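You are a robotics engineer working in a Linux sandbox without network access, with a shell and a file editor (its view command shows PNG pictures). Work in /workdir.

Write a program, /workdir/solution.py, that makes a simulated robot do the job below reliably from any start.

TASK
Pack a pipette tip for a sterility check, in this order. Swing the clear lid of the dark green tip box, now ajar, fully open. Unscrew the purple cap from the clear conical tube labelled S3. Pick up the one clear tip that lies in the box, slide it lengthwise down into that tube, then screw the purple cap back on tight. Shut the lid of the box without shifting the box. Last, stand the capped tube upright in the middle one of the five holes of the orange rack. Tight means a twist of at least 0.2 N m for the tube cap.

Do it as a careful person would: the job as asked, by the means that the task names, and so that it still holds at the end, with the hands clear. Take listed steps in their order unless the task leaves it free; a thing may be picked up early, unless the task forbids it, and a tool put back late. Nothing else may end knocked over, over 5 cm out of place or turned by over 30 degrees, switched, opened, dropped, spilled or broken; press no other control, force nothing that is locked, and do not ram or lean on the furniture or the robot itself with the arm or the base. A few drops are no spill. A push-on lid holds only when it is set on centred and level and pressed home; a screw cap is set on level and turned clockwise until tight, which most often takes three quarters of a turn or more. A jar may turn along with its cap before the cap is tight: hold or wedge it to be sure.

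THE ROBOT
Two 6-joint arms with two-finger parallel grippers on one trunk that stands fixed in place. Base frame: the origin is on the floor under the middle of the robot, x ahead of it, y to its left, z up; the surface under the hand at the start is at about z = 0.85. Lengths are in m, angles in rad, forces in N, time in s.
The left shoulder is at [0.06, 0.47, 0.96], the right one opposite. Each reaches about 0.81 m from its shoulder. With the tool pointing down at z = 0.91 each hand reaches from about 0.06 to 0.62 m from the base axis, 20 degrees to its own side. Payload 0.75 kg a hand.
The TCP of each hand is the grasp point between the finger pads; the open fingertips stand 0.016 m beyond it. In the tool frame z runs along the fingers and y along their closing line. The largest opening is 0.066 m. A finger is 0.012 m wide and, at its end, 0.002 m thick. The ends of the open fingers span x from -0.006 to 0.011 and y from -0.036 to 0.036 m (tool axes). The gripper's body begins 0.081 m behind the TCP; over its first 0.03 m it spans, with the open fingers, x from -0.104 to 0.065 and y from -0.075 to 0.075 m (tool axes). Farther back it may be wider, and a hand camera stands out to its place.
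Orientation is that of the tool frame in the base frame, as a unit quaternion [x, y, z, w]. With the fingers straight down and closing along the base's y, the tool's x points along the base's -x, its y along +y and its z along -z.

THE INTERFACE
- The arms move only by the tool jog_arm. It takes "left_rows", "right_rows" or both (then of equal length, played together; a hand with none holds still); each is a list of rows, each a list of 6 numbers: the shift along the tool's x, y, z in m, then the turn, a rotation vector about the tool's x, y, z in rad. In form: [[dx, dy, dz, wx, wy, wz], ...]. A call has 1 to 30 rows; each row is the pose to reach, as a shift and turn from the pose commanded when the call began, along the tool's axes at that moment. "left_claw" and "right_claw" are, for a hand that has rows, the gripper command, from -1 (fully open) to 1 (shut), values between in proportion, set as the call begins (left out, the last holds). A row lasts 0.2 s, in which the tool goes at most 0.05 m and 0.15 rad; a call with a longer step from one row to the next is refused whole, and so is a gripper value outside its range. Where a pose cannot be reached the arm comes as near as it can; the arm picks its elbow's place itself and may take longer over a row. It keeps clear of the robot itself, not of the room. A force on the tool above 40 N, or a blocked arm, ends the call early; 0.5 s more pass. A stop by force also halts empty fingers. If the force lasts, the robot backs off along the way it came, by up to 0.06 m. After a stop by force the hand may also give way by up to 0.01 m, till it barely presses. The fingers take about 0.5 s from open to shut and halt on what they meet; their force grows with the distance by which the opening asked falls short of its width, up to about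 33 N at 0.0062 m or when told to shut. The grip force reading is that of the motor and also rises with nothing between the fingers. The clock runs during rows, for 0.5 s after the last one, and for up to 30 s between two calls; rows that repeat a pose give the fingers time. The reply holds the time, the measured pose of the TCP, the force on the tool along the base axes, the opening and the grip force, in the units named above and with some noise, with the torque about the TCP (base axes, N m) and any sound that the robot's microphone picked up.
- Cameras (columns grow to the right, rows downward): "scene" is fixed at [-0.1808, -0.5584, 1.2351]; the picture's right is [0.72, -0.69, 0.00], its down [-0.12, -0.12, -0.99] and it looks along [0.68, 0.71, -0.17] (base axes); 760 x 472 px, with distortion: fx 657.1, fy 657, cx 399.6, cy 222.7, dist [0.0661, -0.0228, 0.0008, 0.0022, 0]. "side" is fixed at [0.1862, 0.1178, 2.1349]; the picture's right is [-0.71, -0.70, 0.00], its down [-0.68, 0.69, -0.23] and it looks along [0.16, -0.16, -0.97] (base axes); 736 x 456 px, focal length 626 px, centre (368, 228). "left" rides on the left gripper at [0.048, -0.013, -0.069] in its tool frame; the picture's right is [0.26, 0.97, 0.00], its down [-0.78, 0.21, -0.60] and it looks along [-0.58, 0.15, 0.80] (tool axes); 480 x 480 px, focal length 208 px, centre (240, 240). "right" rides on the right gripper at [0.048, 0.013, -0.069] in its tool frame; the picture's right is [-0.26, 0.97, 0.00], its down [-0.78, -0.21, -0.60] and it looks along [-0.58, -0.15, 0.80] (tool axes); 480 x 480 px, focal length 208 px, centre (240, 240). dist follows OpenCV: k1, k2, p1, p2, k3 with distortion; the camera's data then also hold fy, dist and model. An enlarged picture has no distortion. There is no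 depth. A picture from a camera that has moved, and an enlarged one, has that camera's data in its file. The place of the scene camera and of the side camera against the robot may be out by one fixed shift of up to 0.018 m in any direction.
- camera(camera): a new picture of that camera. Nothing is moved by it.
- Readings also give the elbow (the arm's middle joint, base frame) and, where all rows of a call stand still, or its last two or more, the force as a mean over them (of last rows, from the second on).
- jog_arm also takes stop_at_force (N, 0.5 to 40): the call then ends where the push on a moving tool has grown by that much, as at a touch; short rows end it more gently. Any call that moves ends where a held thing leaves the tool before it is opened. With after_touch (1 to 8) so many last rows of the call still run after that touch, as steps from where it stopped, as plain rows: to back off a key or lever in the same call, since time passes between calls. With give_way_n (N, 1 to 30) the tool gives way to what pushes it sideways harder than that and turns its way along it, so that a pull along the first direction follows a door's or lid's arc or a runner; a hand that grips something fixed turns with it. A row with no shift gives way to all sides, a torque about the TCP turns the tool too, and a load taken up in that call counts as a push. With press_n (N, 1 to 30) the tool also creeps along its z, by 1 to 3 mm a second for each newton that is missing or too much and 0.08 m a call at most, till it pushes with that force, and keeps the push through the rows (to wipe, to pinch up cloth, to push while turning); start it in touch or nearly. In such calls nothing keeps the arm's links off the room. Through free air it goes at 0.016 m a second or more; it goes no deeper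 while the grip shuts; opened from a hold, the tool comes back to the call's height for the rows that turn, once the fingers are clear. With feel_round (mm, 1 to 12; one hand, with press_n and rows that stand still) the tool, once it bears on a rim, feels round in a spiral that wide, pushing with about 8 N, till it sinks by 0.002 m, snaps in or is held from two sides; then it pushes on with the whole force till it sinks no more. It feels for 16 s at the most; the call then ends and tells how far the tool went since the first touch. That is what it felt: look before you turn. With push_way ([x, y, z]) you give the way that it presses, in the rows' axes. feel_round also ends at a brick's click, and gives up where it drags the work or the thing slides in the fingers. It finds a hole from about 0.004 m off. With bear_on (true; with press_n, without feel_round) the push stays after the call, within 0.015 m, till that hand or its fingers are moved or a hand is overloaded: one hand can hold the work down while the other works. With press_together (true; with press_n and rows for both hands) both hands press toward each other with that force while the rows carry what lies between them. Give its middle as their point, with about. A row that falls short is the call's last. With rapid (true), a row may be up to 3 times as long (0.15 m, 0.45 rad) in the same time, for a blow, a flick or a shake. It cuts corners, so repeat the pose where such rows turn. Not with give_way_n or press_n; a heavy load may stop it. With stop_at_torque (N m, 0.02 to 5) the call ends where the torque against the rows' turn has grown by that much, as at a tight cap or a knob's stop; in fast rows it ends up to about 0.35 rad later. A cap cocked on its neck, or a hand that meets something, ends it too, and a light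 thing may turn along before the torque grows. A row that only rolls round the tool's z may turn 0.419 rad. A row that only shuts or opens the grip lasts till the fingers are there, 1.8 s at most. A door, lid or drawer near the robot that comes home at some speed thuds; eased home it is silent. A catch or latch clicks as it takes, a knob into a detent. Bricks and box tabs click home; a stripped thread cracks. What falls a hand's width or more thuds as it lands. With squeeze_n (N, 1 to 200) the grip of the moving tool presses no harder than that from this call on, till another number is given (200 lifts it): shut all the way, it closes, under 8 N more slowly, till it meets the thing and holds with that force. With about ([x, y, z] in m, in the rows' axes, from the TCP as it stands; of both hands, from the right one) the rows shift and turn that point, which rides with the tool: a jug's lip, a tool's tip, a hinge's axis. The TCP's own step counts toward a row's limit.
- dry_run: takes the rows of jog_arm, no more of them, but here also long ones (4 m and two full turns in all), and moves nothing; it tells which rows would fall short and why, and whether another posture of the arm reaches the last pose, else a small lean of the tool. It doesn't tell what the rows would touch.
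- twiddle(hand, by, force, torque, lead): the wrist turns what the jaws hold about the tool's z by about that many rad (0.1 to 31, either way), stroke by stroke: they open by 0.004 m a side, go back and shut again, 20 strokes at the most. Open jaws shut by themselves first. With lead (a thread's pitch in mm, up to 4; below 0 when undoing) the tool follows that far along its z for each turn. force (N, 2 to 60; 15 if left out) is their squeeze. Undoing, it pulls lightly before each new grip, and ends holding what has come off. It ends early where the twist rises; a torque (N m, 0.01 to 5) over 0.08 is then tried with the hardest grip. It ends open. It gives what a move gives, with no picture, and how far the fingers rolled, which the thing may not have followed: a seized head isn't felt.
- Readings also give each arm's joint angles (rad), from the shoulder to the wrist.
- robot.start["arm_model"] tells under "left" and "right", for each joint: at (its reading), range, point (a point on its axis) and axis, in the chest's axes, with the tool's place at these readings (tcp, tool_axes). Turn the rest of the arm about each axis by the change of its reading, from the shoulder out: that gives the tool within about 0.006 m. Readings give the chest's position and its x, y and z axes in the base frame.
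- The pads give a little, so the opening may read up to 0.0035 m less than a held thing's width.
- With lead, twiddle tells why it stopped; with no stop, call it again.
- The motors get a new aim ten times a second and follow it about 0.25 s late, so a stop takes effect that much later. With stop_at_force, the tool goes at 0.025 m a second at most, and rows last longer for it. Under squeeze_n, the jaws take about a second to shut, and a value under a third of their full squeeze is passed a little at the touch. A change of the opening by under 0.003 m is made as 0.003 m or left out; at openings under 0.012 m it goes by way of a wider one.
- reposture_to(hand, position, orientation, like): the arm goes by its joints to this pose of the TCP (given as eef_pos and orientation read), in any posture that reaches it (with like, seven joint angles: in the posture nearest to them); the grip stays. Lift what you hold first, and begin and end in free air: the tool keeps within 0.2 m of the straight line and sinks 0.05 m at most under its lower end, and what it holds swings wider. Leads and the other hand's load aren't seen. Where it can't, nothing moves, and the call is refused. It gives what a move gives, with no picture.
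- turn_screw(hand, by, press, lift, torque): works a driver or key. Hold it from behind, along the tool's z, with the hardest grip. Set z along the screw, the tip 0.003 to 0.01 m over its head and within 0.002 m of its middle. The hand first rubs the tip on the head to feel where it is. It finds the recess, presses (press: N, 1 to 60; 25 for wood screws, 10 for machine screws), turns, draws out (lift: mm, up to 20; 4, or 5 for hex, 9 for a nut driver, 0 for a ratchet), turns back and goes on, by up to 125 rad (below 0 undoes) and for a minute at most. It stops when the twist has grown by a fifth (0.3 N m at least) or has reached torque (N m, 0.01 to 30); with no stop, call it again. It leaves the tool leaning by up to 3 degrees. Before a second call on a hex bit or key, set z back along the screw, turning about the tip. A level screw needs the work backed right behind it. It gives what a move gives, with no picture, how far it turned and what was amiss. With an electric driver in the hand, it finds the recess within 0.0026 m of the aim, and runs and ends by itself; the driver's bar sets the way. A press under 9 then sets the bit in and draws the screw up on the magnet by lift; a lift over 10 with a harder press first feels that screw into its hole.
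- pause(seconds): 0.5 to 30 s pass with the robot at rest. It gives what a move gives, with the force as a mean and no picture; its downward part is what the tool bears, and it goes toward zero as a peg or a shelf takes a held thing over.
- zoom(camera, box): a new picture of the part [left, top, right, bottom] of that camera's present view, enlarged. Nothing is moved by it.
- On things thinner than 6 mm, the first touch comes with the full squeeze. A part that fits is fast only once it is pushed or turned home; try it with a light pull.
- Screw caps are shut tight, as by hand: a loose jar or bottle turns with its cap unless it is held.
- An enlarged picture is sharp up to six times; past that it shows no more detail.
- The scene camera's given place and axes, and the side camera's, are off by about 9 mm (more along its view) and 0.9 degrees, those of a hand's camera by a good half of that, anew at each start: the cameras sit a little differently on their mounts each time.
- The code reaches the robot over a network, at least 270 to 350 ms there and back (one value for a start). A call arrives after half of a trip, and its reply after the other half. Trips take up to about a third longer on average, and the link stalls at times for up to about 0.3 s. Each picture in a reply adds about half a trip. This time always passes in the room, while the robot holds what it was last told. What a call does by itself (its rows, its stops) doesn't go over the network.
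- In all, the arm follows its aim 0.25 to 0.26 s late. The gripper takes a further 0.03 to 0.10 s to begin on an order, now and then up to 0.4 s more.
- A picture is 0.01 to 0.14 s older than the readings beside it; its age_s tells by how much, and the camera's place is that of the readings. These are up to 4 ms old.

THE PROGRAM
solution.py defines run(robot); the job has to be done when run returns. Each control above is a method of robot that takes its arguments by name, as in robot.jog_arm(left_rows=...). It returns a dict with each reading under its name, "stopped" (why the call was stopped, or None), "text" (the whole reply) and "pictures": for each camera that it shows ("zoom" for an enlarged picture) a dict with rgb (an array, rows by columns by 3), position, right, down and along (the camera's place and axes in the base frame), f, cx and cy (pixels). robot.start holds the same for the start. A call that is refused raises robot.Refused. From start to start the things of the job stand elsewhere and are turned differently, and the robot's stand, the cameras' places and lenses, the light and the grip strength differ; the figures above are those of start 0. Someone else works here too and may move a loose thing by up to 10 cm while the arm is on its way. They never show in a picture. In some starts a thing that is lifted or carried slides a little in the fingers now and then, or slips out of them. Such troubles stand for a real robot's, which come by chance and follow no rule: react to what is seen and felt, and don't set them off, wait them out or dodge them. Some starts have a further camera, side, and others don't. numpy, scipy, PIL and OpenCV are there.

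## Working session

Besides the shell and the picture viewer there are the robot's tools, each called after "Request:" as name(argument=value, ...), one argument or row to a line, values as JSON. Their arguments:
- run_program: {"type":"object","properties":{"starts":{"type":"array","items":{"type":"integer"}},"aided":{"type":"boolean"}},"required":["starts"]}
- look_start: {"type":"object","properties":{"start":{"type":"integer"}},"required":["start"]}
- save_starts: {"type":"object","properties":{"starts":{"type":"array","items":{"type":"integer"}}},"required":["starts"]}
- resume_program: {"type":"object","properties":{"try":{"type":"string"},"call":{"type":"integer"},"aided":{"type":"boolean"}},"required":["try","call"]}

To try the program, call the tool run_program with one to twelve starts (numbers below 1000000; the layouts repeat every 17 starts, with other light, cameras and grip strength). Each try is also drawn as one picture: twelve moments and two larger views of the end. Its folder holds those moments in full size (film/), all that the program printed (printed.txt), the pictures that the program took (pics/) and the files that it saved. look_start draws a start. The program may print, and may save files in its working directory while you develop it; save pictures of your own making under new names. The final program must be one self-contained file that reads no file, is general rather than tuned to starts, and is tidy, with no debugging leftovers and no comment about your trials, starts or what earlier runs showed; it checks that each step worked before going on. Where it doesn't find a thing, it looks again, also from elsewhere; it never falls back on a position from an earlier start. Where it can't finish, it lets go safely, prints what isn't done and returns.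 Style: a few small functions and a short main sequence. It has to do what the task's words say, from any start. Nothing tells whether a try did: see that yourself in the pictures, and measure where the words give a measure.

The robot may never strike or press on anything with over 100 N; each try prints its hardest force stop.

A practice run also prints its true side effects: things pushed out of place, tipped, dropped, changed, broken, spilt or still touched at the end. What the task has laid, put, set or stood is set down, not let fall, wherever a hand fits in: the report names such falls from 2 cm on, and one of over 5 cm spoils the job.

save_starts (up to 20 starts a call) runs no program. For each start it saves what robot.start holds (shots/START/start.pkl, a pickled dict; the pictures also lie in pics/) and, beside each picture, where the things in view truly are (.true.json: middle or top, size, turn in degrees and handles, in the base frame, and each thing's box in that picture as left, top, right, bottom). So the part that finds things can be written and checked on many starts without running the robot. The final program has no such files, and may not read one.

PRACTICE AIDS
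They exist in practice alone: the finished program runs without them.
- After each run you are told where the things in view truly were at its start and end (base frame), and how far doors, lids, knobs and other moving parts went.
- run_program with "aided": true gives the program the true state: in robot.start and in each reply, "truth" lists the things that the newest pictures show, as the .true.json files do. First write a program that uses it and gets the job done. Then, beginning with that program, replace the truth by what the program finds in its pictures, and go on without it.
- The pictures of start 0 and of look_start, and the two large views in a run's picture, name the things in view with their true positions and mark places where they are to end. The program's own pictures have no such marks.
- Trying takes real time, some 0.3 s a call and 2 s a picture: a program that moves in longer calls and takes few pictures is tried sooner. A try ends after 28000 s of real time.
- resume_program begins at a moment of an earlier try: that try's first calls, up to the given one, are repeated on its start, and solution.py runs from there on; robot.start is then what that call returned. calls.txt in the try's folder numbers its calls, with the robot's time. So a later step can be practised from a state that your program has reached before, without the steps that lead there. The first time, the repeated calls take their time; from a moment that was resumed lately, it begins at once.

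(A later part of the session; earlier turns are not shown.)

```bash
cd /workdir && cat src/1_head.py src/2_arm.py
```

```text
"""Pack a pipette tip into the sample tube and stand the capped tube in the rack.

The arms read their own pose some degrees off, so each is first calibrated against the grid of holes
in the tip box. After that, every thing is measured by the camera of the hand that is to touch it.
"""
from contextlib import suppress
from math import radians

import cv2
import numpy as np
from scipy import ndimage, optimize
from scipy.spatial import cKDTree
from scipy.spatial.transform import Rotation

# Sizes of the things, in m. The box's frame lies in the middle of its tray, with x toward the hinge.
TRAY_HEIGHT = 0.090
HOLE_PITCH, HOLE_RADIUS = 0.0095, 0.0037
HOLES = np.array([[(i - 3.5) * HOLE_PITCH, (j - 5.5) * HOLE_PITCH, 0] for i in range(8) for j in range(12)])
HINGE = np.array([0.050, 0, -0.013])
LID_DEPTH, LID_HALF_WIDTH, LID_HEIGHT, LID_OPEN = 0.098, 0.0645, 0.032, radians(115)
CAP_RADIUS, CAP_HEIGHT, CAP_LEVEL = 0.0175, 0.012, 0.110
TUBE_RADIUS = 0.014
RACK_HEIGHT, RACK_FLOOR, RACK_HOLE_RADIUS = 0.055, 0.004, 0.0157
RACK_HOLES = np.array([[0, 0.042 * k, 0] for k in range(-2, 3)])
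IN_RACK = RACK_FLOOR + CAP_LEVEL - RACK_HEIGHT  # how far the cap of the racked tube is over the rack
TIP_LENGTH, TIP_RADIUS, FILTER_RADIUS = 0.088, 0.0045, 0.0018
FINGER_END, OPEN = 0.016, 0.066
THREAD = 0.004  # how much higher the cap sits when it is loose
STROKE = radians(160)  # how far the hand turns the cap with one grip
TIGHT = 0.25  # N m
HEADROOM = 1.04  # a hand above this height clears the things of the job
UP = np.array([0, 0, 1.0])


class Trouble(Exception):
    """A step can't be finished."""


# ---------------------------------------------------------------- geometry

def pose(position=(0, 0, 0), turn=(0, 0, 0)):
    matrix = np.eye(4)
    matrix[:3, :3] = cv2.Rodrigues(np.array(turn, float))[0]
    matrix[:3, 3] = position
    return matrix


def inverse(frame):
    return np.linalg.inv(frame)


def turn_of(frame):
    return Rotation.from_matrix(frame[:3, :3]).as_rotvec()


def apply(frame, points):
    return np.asarray(points) @ frame[:3, :3].T + frame[:3, 3]


def moved(frame, shift):
    return pose(shift) @ frame


def bearing(vector):
    return np.arctan2(vector[1], vector[0])


def hand_pose(position, heading, pitch=0.0, roll=0.0):
    """A tool pose whose fingers lean by pitch from straight down toward the heading."""
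    return pose(position, UP * heading) @ pose(turn=(0, np.pi - pitch, 0)) @ pose(turn=UP * roll)


def between(start, end, step=0.015, angle=0.08):
    """Poses along the straight way from start to end."""
    shift, turn = end[:3, 3] - start[:3, 3], turn_of(inverse(start) @ end)
    count = int(max(np.linalg.norm(shift) / step, np.linalg.norm(turn) / angle)) + 1
    return [moved(start, shift * part) @ pose(turn=turn * part) for part in np.arange(1, count + 1) / count]


def circle(count):
    angles = np.arange(count) * 2 * np.pi / count
    return np.c_[np.cos(angles), np.sin(angles), np.zeros(count)]


# ---------------------------------------------------------------- the arms

class Arm:
    """One arm. It takes and gives true poses, and makes up for its misreadings and its friction."""

    JOINTS = [0, 1, 3, 4, 5, 6]
    ERROR_SIZES = np.r_[np.radians([2, 0.6, 0.6, 4, 3, 3]), [0.006] * 6, np.radians([0.4] * 3)]
    OUTLINE = [(0, -0.036, FINGER_END), (0, 0.036, FINGER_END), (0.066, 0, -0.078), (-0.125, 0, -0.1), (0.04, 0, -0.2),
               (0.022, -0.075, -0.08), (0.022, 0.075, -0.08)]

    def __init__(self, robot, side):
        self.robot, self.side, self.other = robot, side, None
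        model = robot.start["arm_model"][side]
        chest = np.array(robot.start["chest position"])
        self.zero, self.limits, self.points, axes = (
            np.array(model[key])[self.JOINTS] for key in ("at", "range", "point", "axis"))
        self.points += chest
        self.axes = axes / np.linalg.norm(axes, axis=1)[:, None]
        self.shoulder = self.points[1]
        self.zero_pose = pose(chest + model["tcp"], Rotation.from_matrix(np.transpose(model["tool_axes"])).as_rotvec())
        self.errors = np.zeros(15)  # of the six joints, the base's place, the camera's place and its turn
        self.trim = np.zeros(6)  # what the aims have had to be corrected by
        self.source = None  # the pose in which the fingers took what they hold
        self.read(robot.start)
        self.aim = self.joints.copy()
        self.mount = inverse(self.chain(self.joints)[0]) @ camera_pose(robot.start["pictures"][side])

    def chain(self, joints):
        """The tool's pose and Jacobian at these joint angles."""
        frame, points, axes = np.eye(4), [], []
        for point, axis, angle in zip(self.points, self.axes, joints - self.zero):
            points.append(apply(frame, point))
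            axes.append(frame[:3, :3] @ axis)
            link = pose(turn=axis * angle)
            link[:3, 3] = point - link[:3, :3] @ point
            frame = frame @ link
        frame = frame @ self.zero_pose
        return frame, np.c_[np.cross(axes, frame[:3, 3] - points), axes].T

    def true_pose(self, joints, errors):
        return moved(self.chain(joints + errors[:6])[0], errors[6:9])

    def true_camera(self, joints, given, errors):
        in_tool = inverse(self.chain(joints)[0]) @ given
        return self.true_pose(joints, errors) @ in_tool @ pose(errors[9:12], errors[12:])

    @property
    def pose(self):
        return self.true_pose(self.joints, self.errors)

    def solve(self, goal, joints):
        """The joint readings near these that bring the tool to the goal, or None."""
        for _ in range(25):
            frame, jacobian = self.chain(joints + self.errors[:6])
            miss = np.r_[goal[:3, 3] - self.errors[6:9] - frame[:3, 3], turn_of(goal[:3, :3] @ frame[:3, :3].T)]
            if np.linalg.norm(miss) < 1e-4:
                return joints
            step = jacobian.T @ np.linalg.solve(jacobian @ jacobian.T + 1e-5 * np.eye(6), miss)
            joints = np.clip(joints + step / max(1, abs(step).max() / 0.5), *self.limits.T)
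        return None

    def reaches(self, goal):
        """Whether the wrist stays so near that the elbow is well bent; a straight arm misreads forces."""
        return 0.2 < np.linalg.norm(apply(goal, (0, 0, -0.2)) - self.errors[6:9] - self.shoulder) < 0.57

    def posture(self, goal):
        """The joint readings for the goal with the forearm least twisted, or None."""
        waist = self.axes[0, 2] * bearing(apply(goal, (0, 0, -0.2)) - self.shoulder)
        found = [self.solve(goal, np.array([waist, 0, 1.3, 0, bend, 0])) for bend in (1.2, -0.8)]
        return min((joints for joints in found if joints is not None), key=lambda joints: abs(joints[3]), default=None)

    def read(self, reply):
        joints = np.array(reply[self.side + "_joint angles"])[self.JOINTS]
        frame, jacobian = self.chain(joints)
        self.joints = joints + np.linalg.pinv(jacobian[:3]) @ (reply[self.side + "_eef_pos"] - frame[:3, 3])
        self.opening = reply[self.side + "_opening"]
        self.twist = reply[self.side + "_torque"][2]

    def call(self, control, **arguments):
        reply = getattr(self.robot, control)(**arguments)
        self.read(reply)
        self.other.read(reply)
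        return reply

    def lead(self, joints, way=0):
        """The aims that hold the joints here against gravity, or move them this way against friction."""
        load = np.sin(joints[1])
        sag = np.array([0, -1.0 - 0.75 * load, -0.4, 0, -0.03, 0])
        friction = np.array([0.12, 0.95 + 0.55 * load, 0.43, 0.2, 0.2, 0.15])
        return joints + self.trim + np.radians(sag + way * friction)

    def jog(self, aims, opening=None, **options):
        """Plays these joint aims as the rows of one call."""
        start = inverse(self.chain(self.aim)[0])
        steps = [start @ self.chain(aim)[0] for aim in aims]
        options[self.side + "_rows"] = [[*step[:3, 3], *turn_of(step)] for step in steps]
        if opening is not None:
            options[self.side + "_claw"] = float(np.clip(1 - 2 * opening / OPEN, -1, 1))
        reply = self.call("jog_arm", **options)
        self.aim = self.joints if reply["stopped"] else aims[-1]
        return reply

    def follow(self, poses):
        """Leads the tool through these poses and lets the joints relax there."""
        if np.linalg.norm((self.chain(self.aim)[0] - self.chain(self.joints)[0])[:3, 3]) > 0.025:
            self.jog(np.linspace(self.aim, self.lead(self.joints), 10))
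        joints, way, aims = self.joints, np.zeros(6), []
        for goal in poses:
            before, joints = joints, self.solve(goal, joints)
            if joints is None:
                raise Trouble(f"the {self.side} arm can't reach that far")
            way = np.clip(way + (joints - before) / radians(0.1), -1, 1)
            aims.append(self.lead(joints, way))
        aims += [aims[-1]] * 2 + [self.lead(joints)]
        for first in range(0, len(aims), 30):
            reply = self.jog(aims[first:first + 30])
            if reply["stopped"]:
                raise Trouble(f"the {self.side} arm was stopped: {reply['stopped']}")
        self.trim = np.clip(self.trim + 0.35 * (joints - self.joints), -radians(0.7), radians(0.7))

    def go(self, goal, within=0.003, step=0.015):
        """Moves the tool straight to the goal and makes good what it falls short."""
        for attempt in range(9):
            self.follow(between(self.pose, goal, step))
            gap = inverse(goal) @ self.pose
            miss = max(np.linalg.norm(gap[:3, 3]), 0.1 * np.linalg.norm(turn_of(gap)))
            if miss < within + 0.0003 * attempt:
                break
            if attempt and miss > 0.01:
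                raise Trouble(f"something is in the way of the {self.side} hand")

    def bear_down(self, depth):
        """Leaves the aim this far under the tool, so that it rests on what it holds."""
        self.jog([self.lead(self.solve(moved(self.pose, -UP * depth), self.joints))])

    def swing(self, goal, load=(0, 0, 0)):
        """Goes to the goal by the joints, keeping the hand and this point of its load above the things."""
        def lowest(joints):
            return apply(self.true_pose(joints, self.errors), self.OUTLINE + [load])[:, 2].min()

        def raised(joints, height):
            return joints if lowest(joints) > height else raised(joints - (0, 0.02, 0, 0, 0, 0), height)

        end = self.posture(goal)
        if end is None:
            raise Trouble(f"the {self.side} arm can't reach that far")
        for height in HEADROOM + np.arange(0, 0.15, 0.02):
            way = [self.joints, raised(self.joints, height), raised(end, height), end]
            if min(map(lowest, np.linspace(way[1], way[2], 15))) > HEADROOM:
                break
        self.trim = np.zeros(6)
        for before, joints in zip(way, way[1:]):
            if joints is not before:
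                self.reposture(joints)
        self.jog([self.lead(end)])

    def reposture(self, joints, tries=4):
        """Goes straight to these joint angles; in two legs where that is refused or stopped."""
        aim = self.lead(joints, np.clip((joints - self.joints) / 0.01, -1, 1))
        frame = self.chain(aim)[0]
        try:
            reply = self.call("reposture_to", hand=self.side, position=frame[:3, 3].tolist(), like=np.insert(aim, 2, 0).tolist(),
                              orientation=Rotation.from_matrix(frame[:3, :3]).as_quat().tolist())
            self.aim, hitch = (self.joints if reply["stopped"] else aim), reply["stopped"]
        except self.robot.Refused as refusal:
            hitch = str(refusal)
        if hitch and not tries:
            raise Trouble(f"the {self.side} arm can't get there: {hitch}")
        if hitch:
            self.reposture((self.joints + joints) / 2, tries - 1)
            self.reposture(joints, tries - 1)

    def grip(self, opening, force=200):
        self.jog([self.aim] * 6, opening, squeeze_n=force)

    def look(self, target=None, radius=None):
        """A picture by the hand's camera: all of its view, or enlarged round the target."""
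        box = [0, 0, 480, 480]
        if target is not None:
            seen = apply(inverse(self.pose @ self.mount @ pose(self.errors[9:12], self.errors[12:])), target)
            half = int(np.clip(208 * radius * np.linalg.norm(seen) / seen[2] ** 2, 40, 240))
            middle = np.clip(240 + 208 * seen[:2] / seen[2], half, 480 - half).astype(int)
            box = np.r_[middle - half, middle + half].tolist()
        data = self.robot.zoom(camera=self.side, box=box)["pictures"]["zoom"]
        return Picture(data, self.true_camera(self.joints, camera_pose(data), self.errors))
```

```bash
cd /workdir && cat src/3_see.py src/4_cal.py
```

```text
# ---------------------------------------------------------------- pictures

def camera_pose(data):
    return pose(data["position"], Rotation.from_matrix(np.c_[data["right"], data["down"], data["along"]]).as_rotvec())


class Picture:
    """A picture without distortion, and the true pose of its camera."""

    def __init__(self, data, camera):
        self.data, self.camera, self.rgb = data, camera, np.asarray(data["rgb"])
        self.focal, self.centre = data["f"], np.array([data["cx"], data["cy"]])
        self.grey = self.rgb[..., :2].astype(np.float32).mean(2)
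        self.smooth = cv2.GaussianBlur(self.rgb.astype(np.float32), (0, 0), 1)

    def within(self, frame):
        """The same picture, taking and giving points in this frame."""
        return Picture(self.data, inverse(frame) @ self.camera)

    def project(self, points):
        seen = (points - self.camera[:3, 3]) @ self.camera[:3, :3]
        return seen[..., :2] / np.maximum(seen[..., 2:], 1e-3) * self.focal + self.centre

    def shows(self, points):
        pixels = self.project(points)
        return ((pixels > 2) & (pixels < np.array(self.grey.shape[::-1]) - 2)).all(-1)

    def on_level(self, pixels, height):
        flat = (pixels - self.centre) / self.focal
        rays = flat @ self.camera[:3, :2].T + self.camera[:3, 2]
        return self.camera[:3, 3] + rays * (height - self.camera[2, 3]) / rays[..., 2:]

    def sample(self, image, points):
        pixels = (self.project(points) - 0.5).astype(np.float32)
        return cv2.remap(image, pixels[..., 0], pixels[..., 1], cv2.INTER_LINEAR, borderMode=cv2.BORDER_REPLICATE)

    def edges(self, image, points, normals, reach):
        """The pixels near these points where the image rises most along the normals, and by how much."""
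        offsets = np.linspace(-reach, reach, 25)
        rise = ndimage.gaussian_filter1d(
            self.sample(image, points[:, None] + normals[:, None] * offsets[:, None]), 1.2, order=1, mode="nearest")
        peak = np.clip(rise.argmax(1), 1, 23)
        low, top, high = (rise[np.arange(len(points)), peak + side] for side in (-1, 0, 1))
        offset = offsets[peak] + np.clip((low - high) / (2 * (low - 2 * top + high) - 1e-9), -1, 1) * reach / 12
        found = points + normals * offset[:, None]
        return self.project(found), top * ((top >= low) & (top >= high) & self.shows(found))

    def patches(self, colour):
        """The outlines of the patches of this colour, largest first."""
        mask = cv2.morphologyEx(colour(self.smooth).astype(np.uint8), cv2.MORPH_OPEN, np.ones((3, 3)))
        outlines = cv2.findContours(mask, cv2.RETR_EXTERNAL, cv2.CHAIN_APPROX_NONE)[0]
        return [line[:, 0] + 0.5 for line in sorted(outlines, key=cv2.contourArea, reverse=True) if len(line) > 25]


def green(rgb):
    return cv2.inRange(cv2.cvtColor(rgb / 255, cv2.COLOR_RGB2HSV), (95, 0.15, 0.06), (190, 1, 0.55))


def orange(rgb):
    return cv2.inRange(cv2.cvtColor(rgb / 255, cv2.COLOR_RGB2HSV), (22, 0.45, 0.25), (62, 1, 1))


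def purple(rgb):
    """Red and blue both outweigh green; their product does so in warm and in cold light alike."""
    red, blue = np.moveaxis(np.log((rgb[..., ::2] + 12) / (rgb[..., 1:2] + 12)), -1, 0)
    return (red + blue > 0.27) & (red > 0) & (blue > 0.02) & (red - blue < 0.35)


def plane(centre, half, step):
    """A level square of points round the centre."""
    along = np.arange(-half, half, step)
    return np.stack(np.broadcast_arrays(centre[0] + along[:, None], centre[1] + along, centre[2]), -1)


def dark_spots(picture, guess, radius, contrast):
    """Where the level of the guess shows round dark spots of about this radius."""
    points = plane(guess, 35 * radius, radius / 7.4)
    image = np.log(picture.sample(picture.grey, points) + 20)
    xx, yy, xy = (ndimage.gaussian_filter(image, 4.4, order=order) * 4.4 ** 2 for order in ((2, 0), (0, 2), (1, 1)))
    spot = ((xx + yy) / 2 - np.hypot((xx - yy) / 2, xy)) * ndimage.binary_erosion(picture.shows(points), iterations=7)
    return points[(spot == ndimage.maximum_filter(spot, 11)) & (spot > contrast)]


def grow_lattice(spots, seed, step):
    """The cells of a square lattice, grown from the seed, that have a spot, and their spots."""
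    cells = np.mgrid[-12:13, -12:13].reshape(2, -1).T.astype(float)
    warp = np.array([[step[0], -step[1], seed[0]], [step[1], step[0], seed[1]], [0, 0, 1]])
    for reach in (1, 2, 3, 5, 8, 12, 12):
        near = cells[abs(cells).max(1) <= reach]
        distance, index = spots.query(cv2.perspectiveTransform(near[None], warp)[0])
        hit = distance < (0.0025 if reach == 1 else 0.0015)
        warp = cv2.findHomography(near[hit], spots.data[index[hit]])[0] if hit.sum() >= 7 else None
        if warp is None:
            return cells[:0], index[:0]
    return near[hit], index[hit]


def match_holes(picture, guess):
    """Holes of the tray, in the box's frame, and their pixels; or None."""
    points = dark_spots(picture, guess, HOLE_RADIUS, 0.012)
    if len(points) < 45:
        return None
    spots = cKDTree(points[:, :2])
    distance, neighbours = spots.query(spots.data, 9)
    steps = spots.data[neighbours[:, 1:]] - spots.data[:, None]
    disorder = abs(distance[:, 1:5] - HOLE_PITCH).max(1) + np.linalg.norm(steps.sum(1), axis=1)
    cells, index = max((grow_lattice(spots, spots.data[k], max(steps[k, :4], key=lambda step: step[0]))
                        for k in np.argsort(disorder)[:5]), key=lambda found: len(found[0]))
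    middles = np.mgrid[-3.5:4, -5.5:6].reshape(2, -1).T
    inside = (abs(cells - middles[:, None]) < (4, 6)).all(2)
    second, best = np.argsort(inside.sum(1))[-2:]
    if inside[best].sum() < max(45, inside[second].sum() + 3):
        return None
    holes = np.pad((cells[inside[best]] - middles[best]) * HOLE_PITCH, ((0, 0), (0, 1)))
    return holes, picture.project(points[index[inside[best]]])


def fit_rims(picture, frame, holes, radius, reaches, freedom):
    """The frame of a plate with these dark holes, the share of their rims that shows, and its scatter in mm."""
    count = int(radius / 0.0003)
    centres, normals = np.repeat(holes, count, 0), np.tile(circle(count), (len(holes), 1))
    for reach in reaches:
        pixels, strength = picture.within(frame).edges(picture.grey, centres + normals * radius, normals, reach)
        clear = strength > 0.3 * np.percentile(strength, 75)
        if clear.mean() < 0.3:
            return frame, 0, np.inf

        def misfit(v):
            rims = picture.within(frame @ pose(v[:3], v[3:6] * freedom)).on_level(pixels[clear], 0)
            return (np.linalg.norm(rims - centres[clear], axis=1) - radius - v[6]) * 1000

        fit = optimize.least_squares(misfit, np.zeros(7), loss="cauchy", f_scale=0.12, x_scale=[1, 1, 1, 10, 10, 10, 1])
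        frame = frame @ pose(fit.x[:3], fit.x[3:6] * freedom)
    return frame, clear.mean(), np.median(abs(fit.fun))


def fit_tray(picture, guess):
    """The box's frame, or None."""
    match = match_holes(picture, guess)
    if match is None:
        return None
    holes, pixels = match
    box = pose(guess)
    shift = optimize.least_squares(
        lambda v: (picture.project(apply(box @ pose(v[:3], v[3:]), holes)) - pixels).ravel(), np.zeros(6), loss="soft_l1").x
    box, share, scatter = fit_rims(picture, box @ pose(shift[:3], shift[3:]), HOLES, HOLE_RADIUS, (0.0014, 0.0009), 1)
    return box if share > 0.4 and scatter < 0.18 else None


def on_lid(angle, out, up, aside=0.0):
    """A point of the lid in the box's frame: out from the hinge and up from the lid's rim."""
    cos, sin = np.cos(angle), np.sin(angle)
    return HINGE + np.stack(np.broadcast_arrays(up * sin - out * cos, aside, out * sin + up * cos), -1)


def lid_angle(picture):
    """The angle at which the edges of the lid best lie on edges in a picture that is given in the box's frame."""
    image = cv2.GaussianBlur(np.log(picture.rgb[..., 2].astype(np.float32) + 30), (0, 0), 0.9)
    slope = [cv2.Sobel(image, cv2.CV_32F, *order) for order in ((1, 0), (0, 1))]
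    half, part = LID_HALF_WIDTH, np.linspace(0.05, 0.95, 40)[:, None]
    lines = [((LID_DEPTH, up, -half), (LID_DEPTH, up, half)) for up in (0, LID_HEIGHT)]
    lines += [((0.02, up, side), (LID_DEPTH, up, side)) for up in (0, LID_HEIGHT) for side in (-half, half)]
    lines += [((LID_DEPTH, 0, side), (LID_DEPTH, LID_HEIGHT, side)) for side in (-half, half)]
    angles = np.radians(np.arange(-10, 126, 0.5))
    score = np.zeros(len(angles))
    for start, end in np.array(lines):
        points = on_lid(angles[:, None], *(start + part * (end - start)).T)
        along = np.diff(picture.project(points[:, [0, -1]]), axis=1)
        along /= np.linalg.norm(along, axis=2, keepdims=True)
        right, down = (picture.sample(component, points) for component in slope)
        edge = abs(right * along[..., 1] - down * along[..., 0]) - 2 * abs(right * along[..., 0] + down * along[..., 1])
        score += ndimage.maximum_filter1d((np.clip(edge, 0, 0.1) * picture.shows(points)).mean(1), 3)
    LID_DEBUG.append(score)
    return angles[ndimage.gaussian_filter1d(score, 1.5).argmax()]


def best_placing(image, points, stencil, turns):
    """How well the stencil, a function of level points, can match this image of the points, and in which frame."""
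    step = points[1, 0, 0] - points[0, 0, 0]
    square = plane((0, 0, 0), (int(0.1 / step) + 0.5) * step, step) + (step / 2, step / 2, 0)
    found = []
    for turn in turns:
        weights = stencil(square[..., :2] @ pose(turn=UP * turn)[:2, :2]).astype(np.float32)
        match = cv2.filter2D(image.astype(np.float32), -1, weights / weights[weights > 0].sum(), borderType=cv2.BORDER_CONSTANT)
        _, score, _, (column, row) = cv2.minMaxLoc(match)
        found.append((score, pose(points[row, column], UP * turn)))
    return max(found, key=lambda placing: placing[0])


def refit_rack(picture, guess):
    """The frame of the middle hole in the rack's top, if it is within a few millimetres of the guess; or None."""
    rack, share, scatter = fit_rims(picture, guess, RACK_HOLES, RACK_HOLE_RADIUS, (0.004, 0.002, 0.0012), UP)
    DEBUG.append((share, scatter))  # DEV
    return rack if share > 0.48 and scatter < 0.27 and abs(rack[2, 3] - guess[2, 3]) < 0.015 else None


def fit_rack(picture, height):
    """The frame of the middle hole in the rack's top, which is at about this height, if all five show; or None."""
    def stencil(points):
        gap = (np.linalg.norm(points[..., None, :] - RACK_HOLES[:, :2], axis=-1).min(-1) - RACK_HOLE_RADIUS) / 0.0015
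        return gap * np.exp(-gap ** 2 / 2)

    for outline in picture.patches(orange)[:2]:
        points = plane(picture.on_level(outline.mean(0), height), 0.16, 0.0015)
        level = np.log(picture.sample(picture.grey, points) + 20)
        contrast = np.clip(level - cv2.GaussianBlur(level, (0, 0), 3), -0.03, 0.03) * picture.shows(points)
        rack = refit_rack(picture, best_placing(contrast, points, stencil, np.radians(np.arange(-90, 90, 2.5)))[1])
        if rack is not None:
            ends = apply(rack, RACK_HOLES[[0, -1]])[None]
            if picture.shows(ends).all() and orange(picture.sample(picture.smooth, ends)).all():
                return rack
    return None


def fit_arc(picture, image, guess, radius):
    """The middle of the level disc, brighter than its ground, whose near edge shows best, and how well."""
    def stencil(points):
        distance = np.linalg.norm(points, axis=-1)
        gap = (radius - distance) / 0.0008
        return gap * np.exp(-gap ** 2 / 2) * (points[..., 0] > 0.1 * distance)

    points = plane(guess, 0.035, 0.0004)
    level = picture.sample(image.astype(np.float32), points)
    contrast = np.clip(level - cv2.GaussianBlur(level, (0, 0), 3), -0.04, 0.04) / 0.04
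    score, disc = best_placing(contrast, points, stencil, [bearing(picture.camera[:3, 3] - guess)])
    return disc[:3, 3], score


def fit_foot(picture, guess):
    """The middle of the tube's whitish foot over the orange rack, at the height of the guess; or None."""
    foot, score = fit_arc(picture, picture.rgb[..., 2] / (picture.rgb[..., 0] + 10.0), guess, TUBE_RADIUS)
    return foot if score > 0.8 else None


def fit_cap_on_rim(picture, mouth):
    """From below: the level shift that would bring the cap, which bears on the rim, over the mouth; or None."""
    mouth, mouth_score = fit_arc(picture, np.log(picture.smooth[..., 1] + 12) / 2, mouth, TUBE_RADIUS)
    cap, cap_score = fit_arc(picture, purple(picture.smooth), mouth + UP * CAP_HEIGHT, CAP_RADIUS)
    return (mouth - cap) * (1, 1, 0) if mouth_score > 0.9 and cap_score > 0.5 else None


def fit_tip(picture):
    """In the box's frame: the tip that hides holes of the tray, at its wide end with x toward its point; or None."""
    def stencil(points):
        radius = np.interp(points[..., 0], (0.02 - TIP_LENGTH / 2, TIP_LENGTH / 2), (TIP_RADIUS, 0.0008))
        return np.clip(0.5 - np.maximum(abs(points[..., 1]) - radius, abs(points[..., 0]) - TIP_LENGTH / 2) / 0.001, 0, 1)

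    tip, turns = pose(UP * TIP_RADIUS), np.arange(0, 360, 3)
    for half, step in ((0.11, 0.001), (0.06, 0.0005)):
        points = plane(tip[:3, 3], half, step)
        gap = cKDTree(HOLES).query(picture.on_level(picture.project(points), 0))[0] - HOLE_RADIUS
        hole, tray = (gap < -0.0007) & picture.shows(points), (abs(gap - 0.0015) < 0.0007) & picture.shows(points)
        blue = picture.sample(picture.smooth[..., 2], points)
        brightness = (blue - np.median(blue[hole])) / (np.median(blue[tray]) - np.median(blue[hole]))
        score, tip = best_placing(np.clip(3 * brightness - 1.8, -1, 1) * hole, points, stencil, np.radians(turns))
        turns = np.degrees(bearing(tip[:, 0])) + np.arange(-3, 3.5)
    DEBUG.append(score)
    return tip @ pose((-TIP_LENGTH / 2, 0, 0)) if score > 0.1 else None


def fit_swing(before, after, tip):
    """By how much the hanging tip, which only the second picture shows, has swung about the y of its frame."""
    angles = np.radians(np.arange(-30, 30.5, 0.5))
    points = np.array([apply(tip @ pose(turn=(0, angle, 0)), np.linspace((0.03, 0, 0), (0.075, 0, 0), 40)) for angle in angles])
    change = np.subtract(*(np.log(picture.sample(picture.smooth[..., 2], points) + 20) for picture in (after, before)))
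    along = ndimage.gaussian_filter1d(np.minimum(abs(change - np.median(change)), 0.1).mean(1), 2)
    ridge = along - ndimage.grey_opening(along, 25)
    return angles[ridge.argmax()] if ridge.max() > 0.03 else 0


def fit_cap(picture, bench):
    """The middle of the level purple cap on the tube or on the bench, from its outline and its size; or None."""
    rim = np.vstack([circle(48) * CAP_RADIUS + UP * side * CAP_HEIGHT / 2 for side in (-1, 1)])
    directions = circle(36)[:, :2].T
    for outline in picture.patches(purple)[:2]:
        extent = (outline @ directions).max(0) + 0.5
        pixel = 2 * CAP_RADIUS / (extent[:18] + extent[18:]).max()
        guess = apply(picture.camera, np.r_[outline.mean(0) - picture.centre, picture.focal] * pixel)
        away = picture.camera[:3, 3] - guess
        outermost = rim[(picture.project(rim + guess) @ directions).argmax(0)]
        shown = (away[2] > 0) | (outermost[:, :2] @ away[:2] > -0.4 * CAP_RADIUS * np.linalg.norm(away[:2]))

        def misfit(cap):
            return ((picture.project(rim + cap) @ directions).max(0) - extent)[shown] * pixel * 1000

        fit = optimize.least_squares(misfit, guess, loss="cauchy", f_scale=0.3, x_scale=0.001)
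        DEBUG.append(np.percentile(abs(fit.fun), 75))
        if np.percentile(abs(fit.fun), 75) < 1 and min(abs(fit.x[2] - bench - np.array([CAP_HEIGHT / 2, CAP_LEVEL]))) < 0.02:
            return fit.x
    return None

DEBUG=[]; LID_DEBUG=[]

# ---------------------------------------------------------------- calibration

def viewpoint(arm, target, swerve=0, pitch=10, roll=0, distance=0.18):
    """A pose that aims the fingers at the target from the arm's side, leaning as much as the reach asks."""
    heading = bearing(target - arm.shoulder) + radians(swerve)
    for lean in range(pitch, 80, 3):
        goal = hand_pose(target, heading, radians(lean), radians(roll)) @ pose((0, 0, -distance))
        if arm.reaches(goal):
            return goal
    raise Trouble(f"the {arm.side} hand can't get a view of {np.round(target, 2)}")


def fit_errors(arm, views, box, box_known):
    """The arm's errors and the box's frame that explain these views, and each view's misfit in mm."""
    def box_at(v):
        return moved(box, v[15:18]) @ pose(turn=UP * v[18])

    def misfit(v):
        gaps = [inverse(box_at(v)) @ arm.true_camera(joints, given, v[:15]) @ seen for joints, given, seen in views]
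        return np.r_[np.ravel([np.r_[gap[:3, 3] * 1000, turn_of(gap) * 150] for gap in gaps]), 0.5 * v / sizes]

    sizes = np.r_[arm.ERROR_SIZES, [1e-4 if box_known else 1.0] * 4]
    fit = optimize.least_squares(misfit, np.r_[arm.errors, np.zeros(4)], loss="soft_l1", x_scale=0.01)
    return fit.x[:15], box_at(fit.x), abs(fit.fun[:-19]).reshape(-1, 6).max(1)


def calibrate(arm, box, box_known):
    """Finds the arm's errors from views of the tray, and gives the box's frame."""
    views, arm.errors = [], np.zeros(15)
    for view in [(0, 10, 0), (0, 10, 90), (-40, 35, 60), (-25, 58, 20, 0.25), (40, 35, -60), (0, 10, -90)] * 2:
        arm.swing(viewpoint(arm, box[:3, 3], *view))
        picture = arm.look(box[:3, 3], 0.10 if len(views) < 2 else 0.08)
        seen = fit_tray(picture, box[:3, 3])
        if seen is None:
            continue
        views = views[-5:] + [(arm.joints, camera_pose(picture.data), inverse(picture.camera) @ seen)]
        arm.errors, box, misfits = fit_errors(arm, views, box, box_known)
        if len(views) == 6 and np.median(misfits) < 1.5 and misfits.max() < 4:
            return box
    raise Trouble(f"the {arm.side} arm's views of the tip box don't agree")
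```

```bash
cd /workdir && cat src/5_find.py src/6_lid.py src/8_main.py dev/wrap.py dev/x5.py
```

```text
# ---------------------------------------------------------------- finding things

class Job:
    """The two arms, and where the things were last seen."""

    def __init__(self, robot):
        self.robot, self.left, self.right = robot, Arm(robot, "left"), Arm(robot, "right")
        self.left.other, self.right.other = self.right, self.left
        self.box = self.cap = self.seat_in_hand = None

    @property
    def bench(self):
        return self.box[2, 3] - TRAY_HEIGHT

    @property
    def seat(self):
        """Where the middle of the cap belongs on the tube that the left hand holds."""
        return apply(self.left.pose, self.seat_in_hand)

    @seat.setter
    def seat(self, place):
        self.seat_in_hand = apply(inverse(self.left.pose), place)


def rest(arm):
    """Takes the hand out of the way, to its own side."""
    arm.swing(hand_pose(arm.shoulder * (1, 0.85, 1) + (0.2, 0, 0.2), -np.sign(arm.shoulder[1]) * 0.3))
    if arm.opening < OPEN - 0.003:
        arm.grip(OPEN)


def search(arm, spot, name):
    """The first thing that spot finds in a picture, from here or from other places over the bench."""
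    side = np.sign(arm.shoulder[1])
    for place in [None, (0.36, 0.12 * side, 1.17), (0.25, 0.08 * side, 1.17), (0.42, 0.25 * side, 1.17), (0.24, 0.22 * side, 1.2)]:
        if place is not None:
            arm.swing(hand_pose(place, bearing(place - arm.shoulder), radians(20)))
        found = spot(arm.look())
        if found is not None:
            return found
    raise Trouble(f"{name} isn't to be seen")


def level(frame):
    return pose(frame[:3, 3], UP * bearing(frame[:, 0]))


def find_box(arm):
    def spot(picture):
        for outline in picture.patches(green)[:4]:
            guess = picture.on_level(outline.mean(0), 0.9) + (0.035, 0, 0.04)
            if 0.15 < guess[0] < 0.7 and abs(guess[1]) < 0.42:
                box = fit_tray(arm.look(guess, 0.13), guess)
                if box is not None:
                    return level(box)
        return None

    return search(arm, spot, "the tip box")


def find_cap(arm, bench):
    def spot(picture):
        for outline in picture.patches(purple)[:3]:
            cap = fit_cap(arm.look(picture.on_level(outline.mean(0), bench + CAP_LEVEL), 0.04), bench)
            if cap is not None:
                return cap
        return None

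    return search(arm, spot, "the purple cap")


def sight_cap(job, arm, within=0.025):
    """Measures the cap from where the hand is. If it isn't near its place, it is found for the next try."""
    guess = job.cap
    cap = fit_cap(arm.look(guess, 0.04), job.bench)
    job.cap = find_cap(arm, job.bench) if cap is None else cap
    if cap is None or np.linalg.norm(cap - guess) > within:
        raise Trouble("the cap isn't where it was")


def find_rack(arm, height):
    def spot(picture):
        for outline in picture.patches(orange)[:2]:
            rack = fit_rack(arm.look(picture.on_level(outline.mean(0), height), 0.13), height)
            if rack is not None:
                return rack
        return None

    return search(arm, spot, "the orange rack")


def look_at_lid(job):
    """Measures the box anew, and gives the angle of its lid."""
    arm = job.right
    for swerve, pitch in [(35, 25), (15, 10), (45, 35)] * 2:
        target = apply(job.box, (0.035, 0, 0.025))
        arm.swing(viewpoint(arm, target, swerve, pitch))
        picture = arm.look(target, 0.115)
        box = fit_tray(picture, job.box[:3, 3])
        if box is not None:
            job.box = level(box)
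            return lid_angle(picture.within(box))
        if swerve == 45:
            job.box = find_box(arm)
    raise Trouble("the tip box can't be made out")


def survey(job):
    rest(job.left)
    job.box = box = calibrate(job.right, find_box(job.right), False)
    rest(job.right)
    calibrate(job.left, job.box, True)
    job.cap = find_cap(job.left, job.bench)
    rest(job.left)
    look_at_lid(job)
    print("box again", ((job.box - box)[:3, 3] * 1000).round(1))  # DEV
    if np.linalg.norm((job.box - box)[:3, 3]) > 0.008:
        raise Trouble("the tip box has moved")


# ---------------------------------------------------------------- the lid

def opening_way(job, angle):
    """The rim of the lid rides up on the flank of the fingers; then they push the inside of its top."""
    tube = apply(inverse(job.box), job.cap)
    pitch = radians(50 if tube[0] < 0 and abs(tube[1]) < 0.065 else 60)
    hand = hand_pose((0, 0, 0), 0, pitch)
    lift = [moved(hand, on_lid(a, 0.097, 0)) @ pose((0.0075, 0, -0.004))
            for a in np.linspace(min(angle, radians(75)), radians(80), 9)]
    push = [moved(hand, on_lid(a, 0.065, 0.031)) @ pose((0.003, 0, -FINGER_END)) for a in np.radians([103, 109, 115, 116])]
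    entry = lift[0] @ pose((0.007, 0, 0))
    way = [entry @ pose((0, 0, -0.035)), entry, *lift, *push, push[-1] @ pose((0.004, 0, -0.07))]
    return [job.box @ step for step in way], 0.034


def drawing_way(job, angle):
    """The open fingers straddle the side of the lid, and the far one draws it forward."""
    angles = np.linspace(angle, radians(62), 12)
    sweep = on_lid(angles, 0.085, LID_HEIGHT + np.interp(np.degrees(angles), (50, 115), (0.004, 0.009)), -0.05)
    entry = sweep[0] + (0.022, 0, 0)
    return [job.box @ hand_pose(point, radians(72), radians(70)) @ pose((-0.003, 0.033, -FINGER_END))
            for point in (entry + UP * 0.05, entry, *sweep, sweep[-1] + (0.005, 0, 0.05))], OPEN


def pressing_way(job, angle):
    """The shut fingers come from the side and press the top of the lid down."""
    angles = np.linspace(angle, 0, 10)
    lead = np.interp(np.degrees(angles), (0, 20, 60, 90), (0.002, 0.007, 0.016, 0.021))
    sweep = on_lid(angles, 0.085, LID_HEIGHT + lead, np.interp(angles, (0, 0.7), (-0.035, -0.05)))
    entry = on_lid(angle, 0.085, LID_HEIGHT + lead[0] + 0.015, -0.05)
    for heading, pitch in np.radians([(65, 60), (62, 65), (60, 70), (55, 72)]):
        way = [job.box @ hand_pose(point, heading, pitch) @ pose((-0.003, 0, -FINGER_END))
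               for point in (entry + UP * 0.03, entry, *sweep, sweep[-1] + UP * 0.05)]
        if all(job.right.reaches(step) for step in way):
            break
    return way, 0


def push_lid(arm, way, opening):
    """Takes the hand over the way's first pose to its second, along it, and away to its last."""
    arm.grip(opening)
    arm.swing(moved(way[0], UP * 0.015))
    arm.go(way[0])
    arm.go(way[1], 0.002, 0.01)
    arm.follow([step for start, end in zip(way[1:-2], way[2:-1]) for step in between(start, end, 0.006)])
    arm.go(way[-1], 0.02)
    arm.grip(OPEN)


def open_lid(job):
    for _ in range(4):
        angle = look_at_lid(job)
        if angle > LID_OPEN - radians(5):
            return rest(job.right)
        push_lid(job.right, *opening_way(job, angle))
    raise Trouble("the lid doesn't open")


def raise_lid_from_behind(job, angle):
    """The left fingertips hold the box down meanwhile, as the stiff hinge would drag it along."""
    arm, touch = job.left, job.box @ hand_pose((-0.03, 0.042, 0.007), radians(-80), radians(56)) @ pose((0, 0, -FINGER_END))
    arm.grip(0.004)
    arm.swing(moved(touch, UP * 0.035))
    arm.go(moved(touch, UP * 0.008), 0.002, 0.008)
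    arm.follow(between(arm.pose, moved(touch, -UP * 0.01), 0.003))
    push_lid(job.right, *drawing_way(job, angle))
    arm.follow(between(moved(arm.pose, UP * 0.002), moved(arm.pose, UP * 0.03), 0.005))
    rest(arm)


def shut_lid(job):
    for _ in range(5):
        angle = look_at_lid(job)
        if angle < radians(5):
            return rest(job.right)
        if angle > radians(72):
            raise_lid_from_behind(job, angle)
        else:
            push_lid(job.right, *pressing_way(job, angle))
    raise Trouble("the lid doesn't shut")


# ---------------------------------------------------------------- the job

def make_room(job):
    """Takes the hands away, all but one that steadies the tube."""
    back_off(job.right)
    if job.seat_in_hand is None:
        back_off(job.left)


def attempt(job, step):
    """Whether the step gets done in a few tries."""
    for tries in range(5):
        try:
            if tries:
                make_room(job)
            step(job)
            return True
        except (Trouble, job.robot.Refused) as trouble:
            print(f"{step.__name__}: {trouble}")
    return False


def give_up(job):
    for arm in (job.right, job.left):
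        with suppress(Trouble, job.robot.Refused):
            back_off(arm)


STEPS = [survey, open_lid, hold_tube, unscrew_cap, pack_tip, screw_cap_on, release_tube, shut_lid, stand_tube_in_rack]


def run(robot):
    job = Job(robot)
    for done, step in enumerate(STEPS):
        if not attempt(job, step):
            print("Not done:", ", ".join(left.__name__.replace("_", " ") for left in STEPS[done:]))
            return give_up(job)
# ================= development hooks
import pickle, glob, time, traceback
np.set_printoptions(precision=4, suppress=True, linewidth=170)
MAIN=('tip box','tip box lid','sample tube','tube cap','fresh pipette tip','tube rack')
class Spy:
    def __init__(s, robot):
        s.r=robot; s.start=robot.start; s.Refused=robot.Refused; s.n=0; s.log=[]; s.looks=[]; s.last=robot.start; s.truth={}; s.take(robot.start)
    def take(s,r):
        for t in r.get('truth',[]): s.truth[t['name']]=t
    def __getattr__(s,name):
        def f(**k):
            try: r=getattr(s.r,name)(**k)
            except s.Refused as e: s.log.append((s.n,'refused',k,dict(why=str(e)))); raise
            s.n+=1; s.take(r)
            if 'left_eef_pos' in r: s.last=r
            s.log.append((s.n,name,k,dict({a:b for a,b in r.items() if a not in('pictures','truth')},truth={t['name']:t for t in r.get('truth',[]) if t['name'] in MAIN})))
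            ex=[x.strip() for x in r['text'].replace(';','\n').split('\n') if x and not x.startswith(('left','right','chest','clock'))]; ex=[x for x in ex if 'joints allow' not in x and 'stops so far' not in x]
            if ex and name!='zoom' and ex!=['heard: click']: print('  #%d'%s.n,'; '.join(ex)[:200])
            return r
        return f
_look=Arm.look
def look(self,*a,**k):
    p=_look(self,*a,**k); S=self.robot
    S.looks.append(dict(n=S.n,side=self.side,data={a:b for a,b in p.data.items() if a!='rgb'},camera=p.camera,tool=self.pose,joints=self.joints,errors=self.errors,opening=self.opening,truth=dict(S.truth),tag=[f.name for f in traceback.extract_stack()[-5:-1]],job={k:v for k,v in vars(JOB).items() if not isinstance(v,(Arm,Spy))},other=self.other.pose))
    return p
Arm.look=look
_follow=Arm.follow
def follow(self,poses,**k):
    q0=self.joints; s0=self.trim; r=_follow(self,poses,**k); g=self.solve(poses[-1],self.joints)
    self.robot.log.append((self.robot.n,'follow',{},dict(side=self.side,q0=q0,sag=s0,goal=g,q=self.joints,rows=len(poses),miss=(self.pose[:3,3]-poses[-1][:3,3])*1000,prev=self.solve(poses[-2],g) if len(poses)>1 else q0)))
    return r
Arm.follow=follow
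_fit=fit_errors
def fit_errors(arm,views,box,known):
    e,b,m=_fit(arm,views,box,known)
    if len(views)>=6 and m.max()>1.5: print('  cal',arm.side,m.round(1))
    return e,b,m
def T(name,key='centre'): return JOB.left.robot.truth.get(name,{}).get(key)
def key_of(r): return (round(r['clock'],1),tuple(r['left_eef_pos']),tuple(r['right_eef_pos']))
def checkpoint(name):
    S=JOB.left.robot; r=S.pause(seconds=0.5); JOB.left.read(r); JOB.right.read(r)
    st={k:({a:b for a,b in vars(v).items() if a not in('robot','other')} if isinstance(v,Arm) else v) for k,v in vars(JOB).items() if k!='robot'}
    pickle.dump(dict(key=key_of(r),name=name,state=st,n=S.n),open('ck_%s.pkl'%name,'wb'))
    print('=%d'%S.n,end=' ')
def drive(robot,steps):
    global JOB
    S=Spy(robot); first=0
    if robot.start['clock']>0:
        def gap(c): k=key_of(robot.start); return abs(c['key'][0]-k[0])*0.001+np.abs(np.subtract(c['key'][1:],k[1:])).max()
        c=min((pickle.load(open(f,'rb')) for f in sorted(glob.glob('/workdir/runs/*/ck_*.pkl'))[::-1]),key=gap); print('resume',c['name'],gap(c))
        JOB=Job.__new__(Job); JOB.robot=S; S.n=c['n']
        for k,v in c['state'].items():
            if k in('left','right'): a=Arm.__new__(Arm); vars(a).update(v); a.robot=S; v=a
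            setattr(JOB,k,v)
        JOB.left.other,JOB.right.other=JOB.right,JOB.left
        first=[f.__name__ for f in steps].index(c['name'])+1
    else: JOB=Job(S)
    try:
        for f in steps[first:]:
            if not attempt(JOB,f): print('GAVE UP',f.__name__); give_up(JOB); break
            checkpoint(f.__name__)
    except Exception: traceback.print_exc(file=__import__('sys').stdout)
    finally: pickle.dump(dict(log=S.log,looks=S.looks),open('log.pkl','wb'))
def run(robot): drive(robot,STEPS)
```

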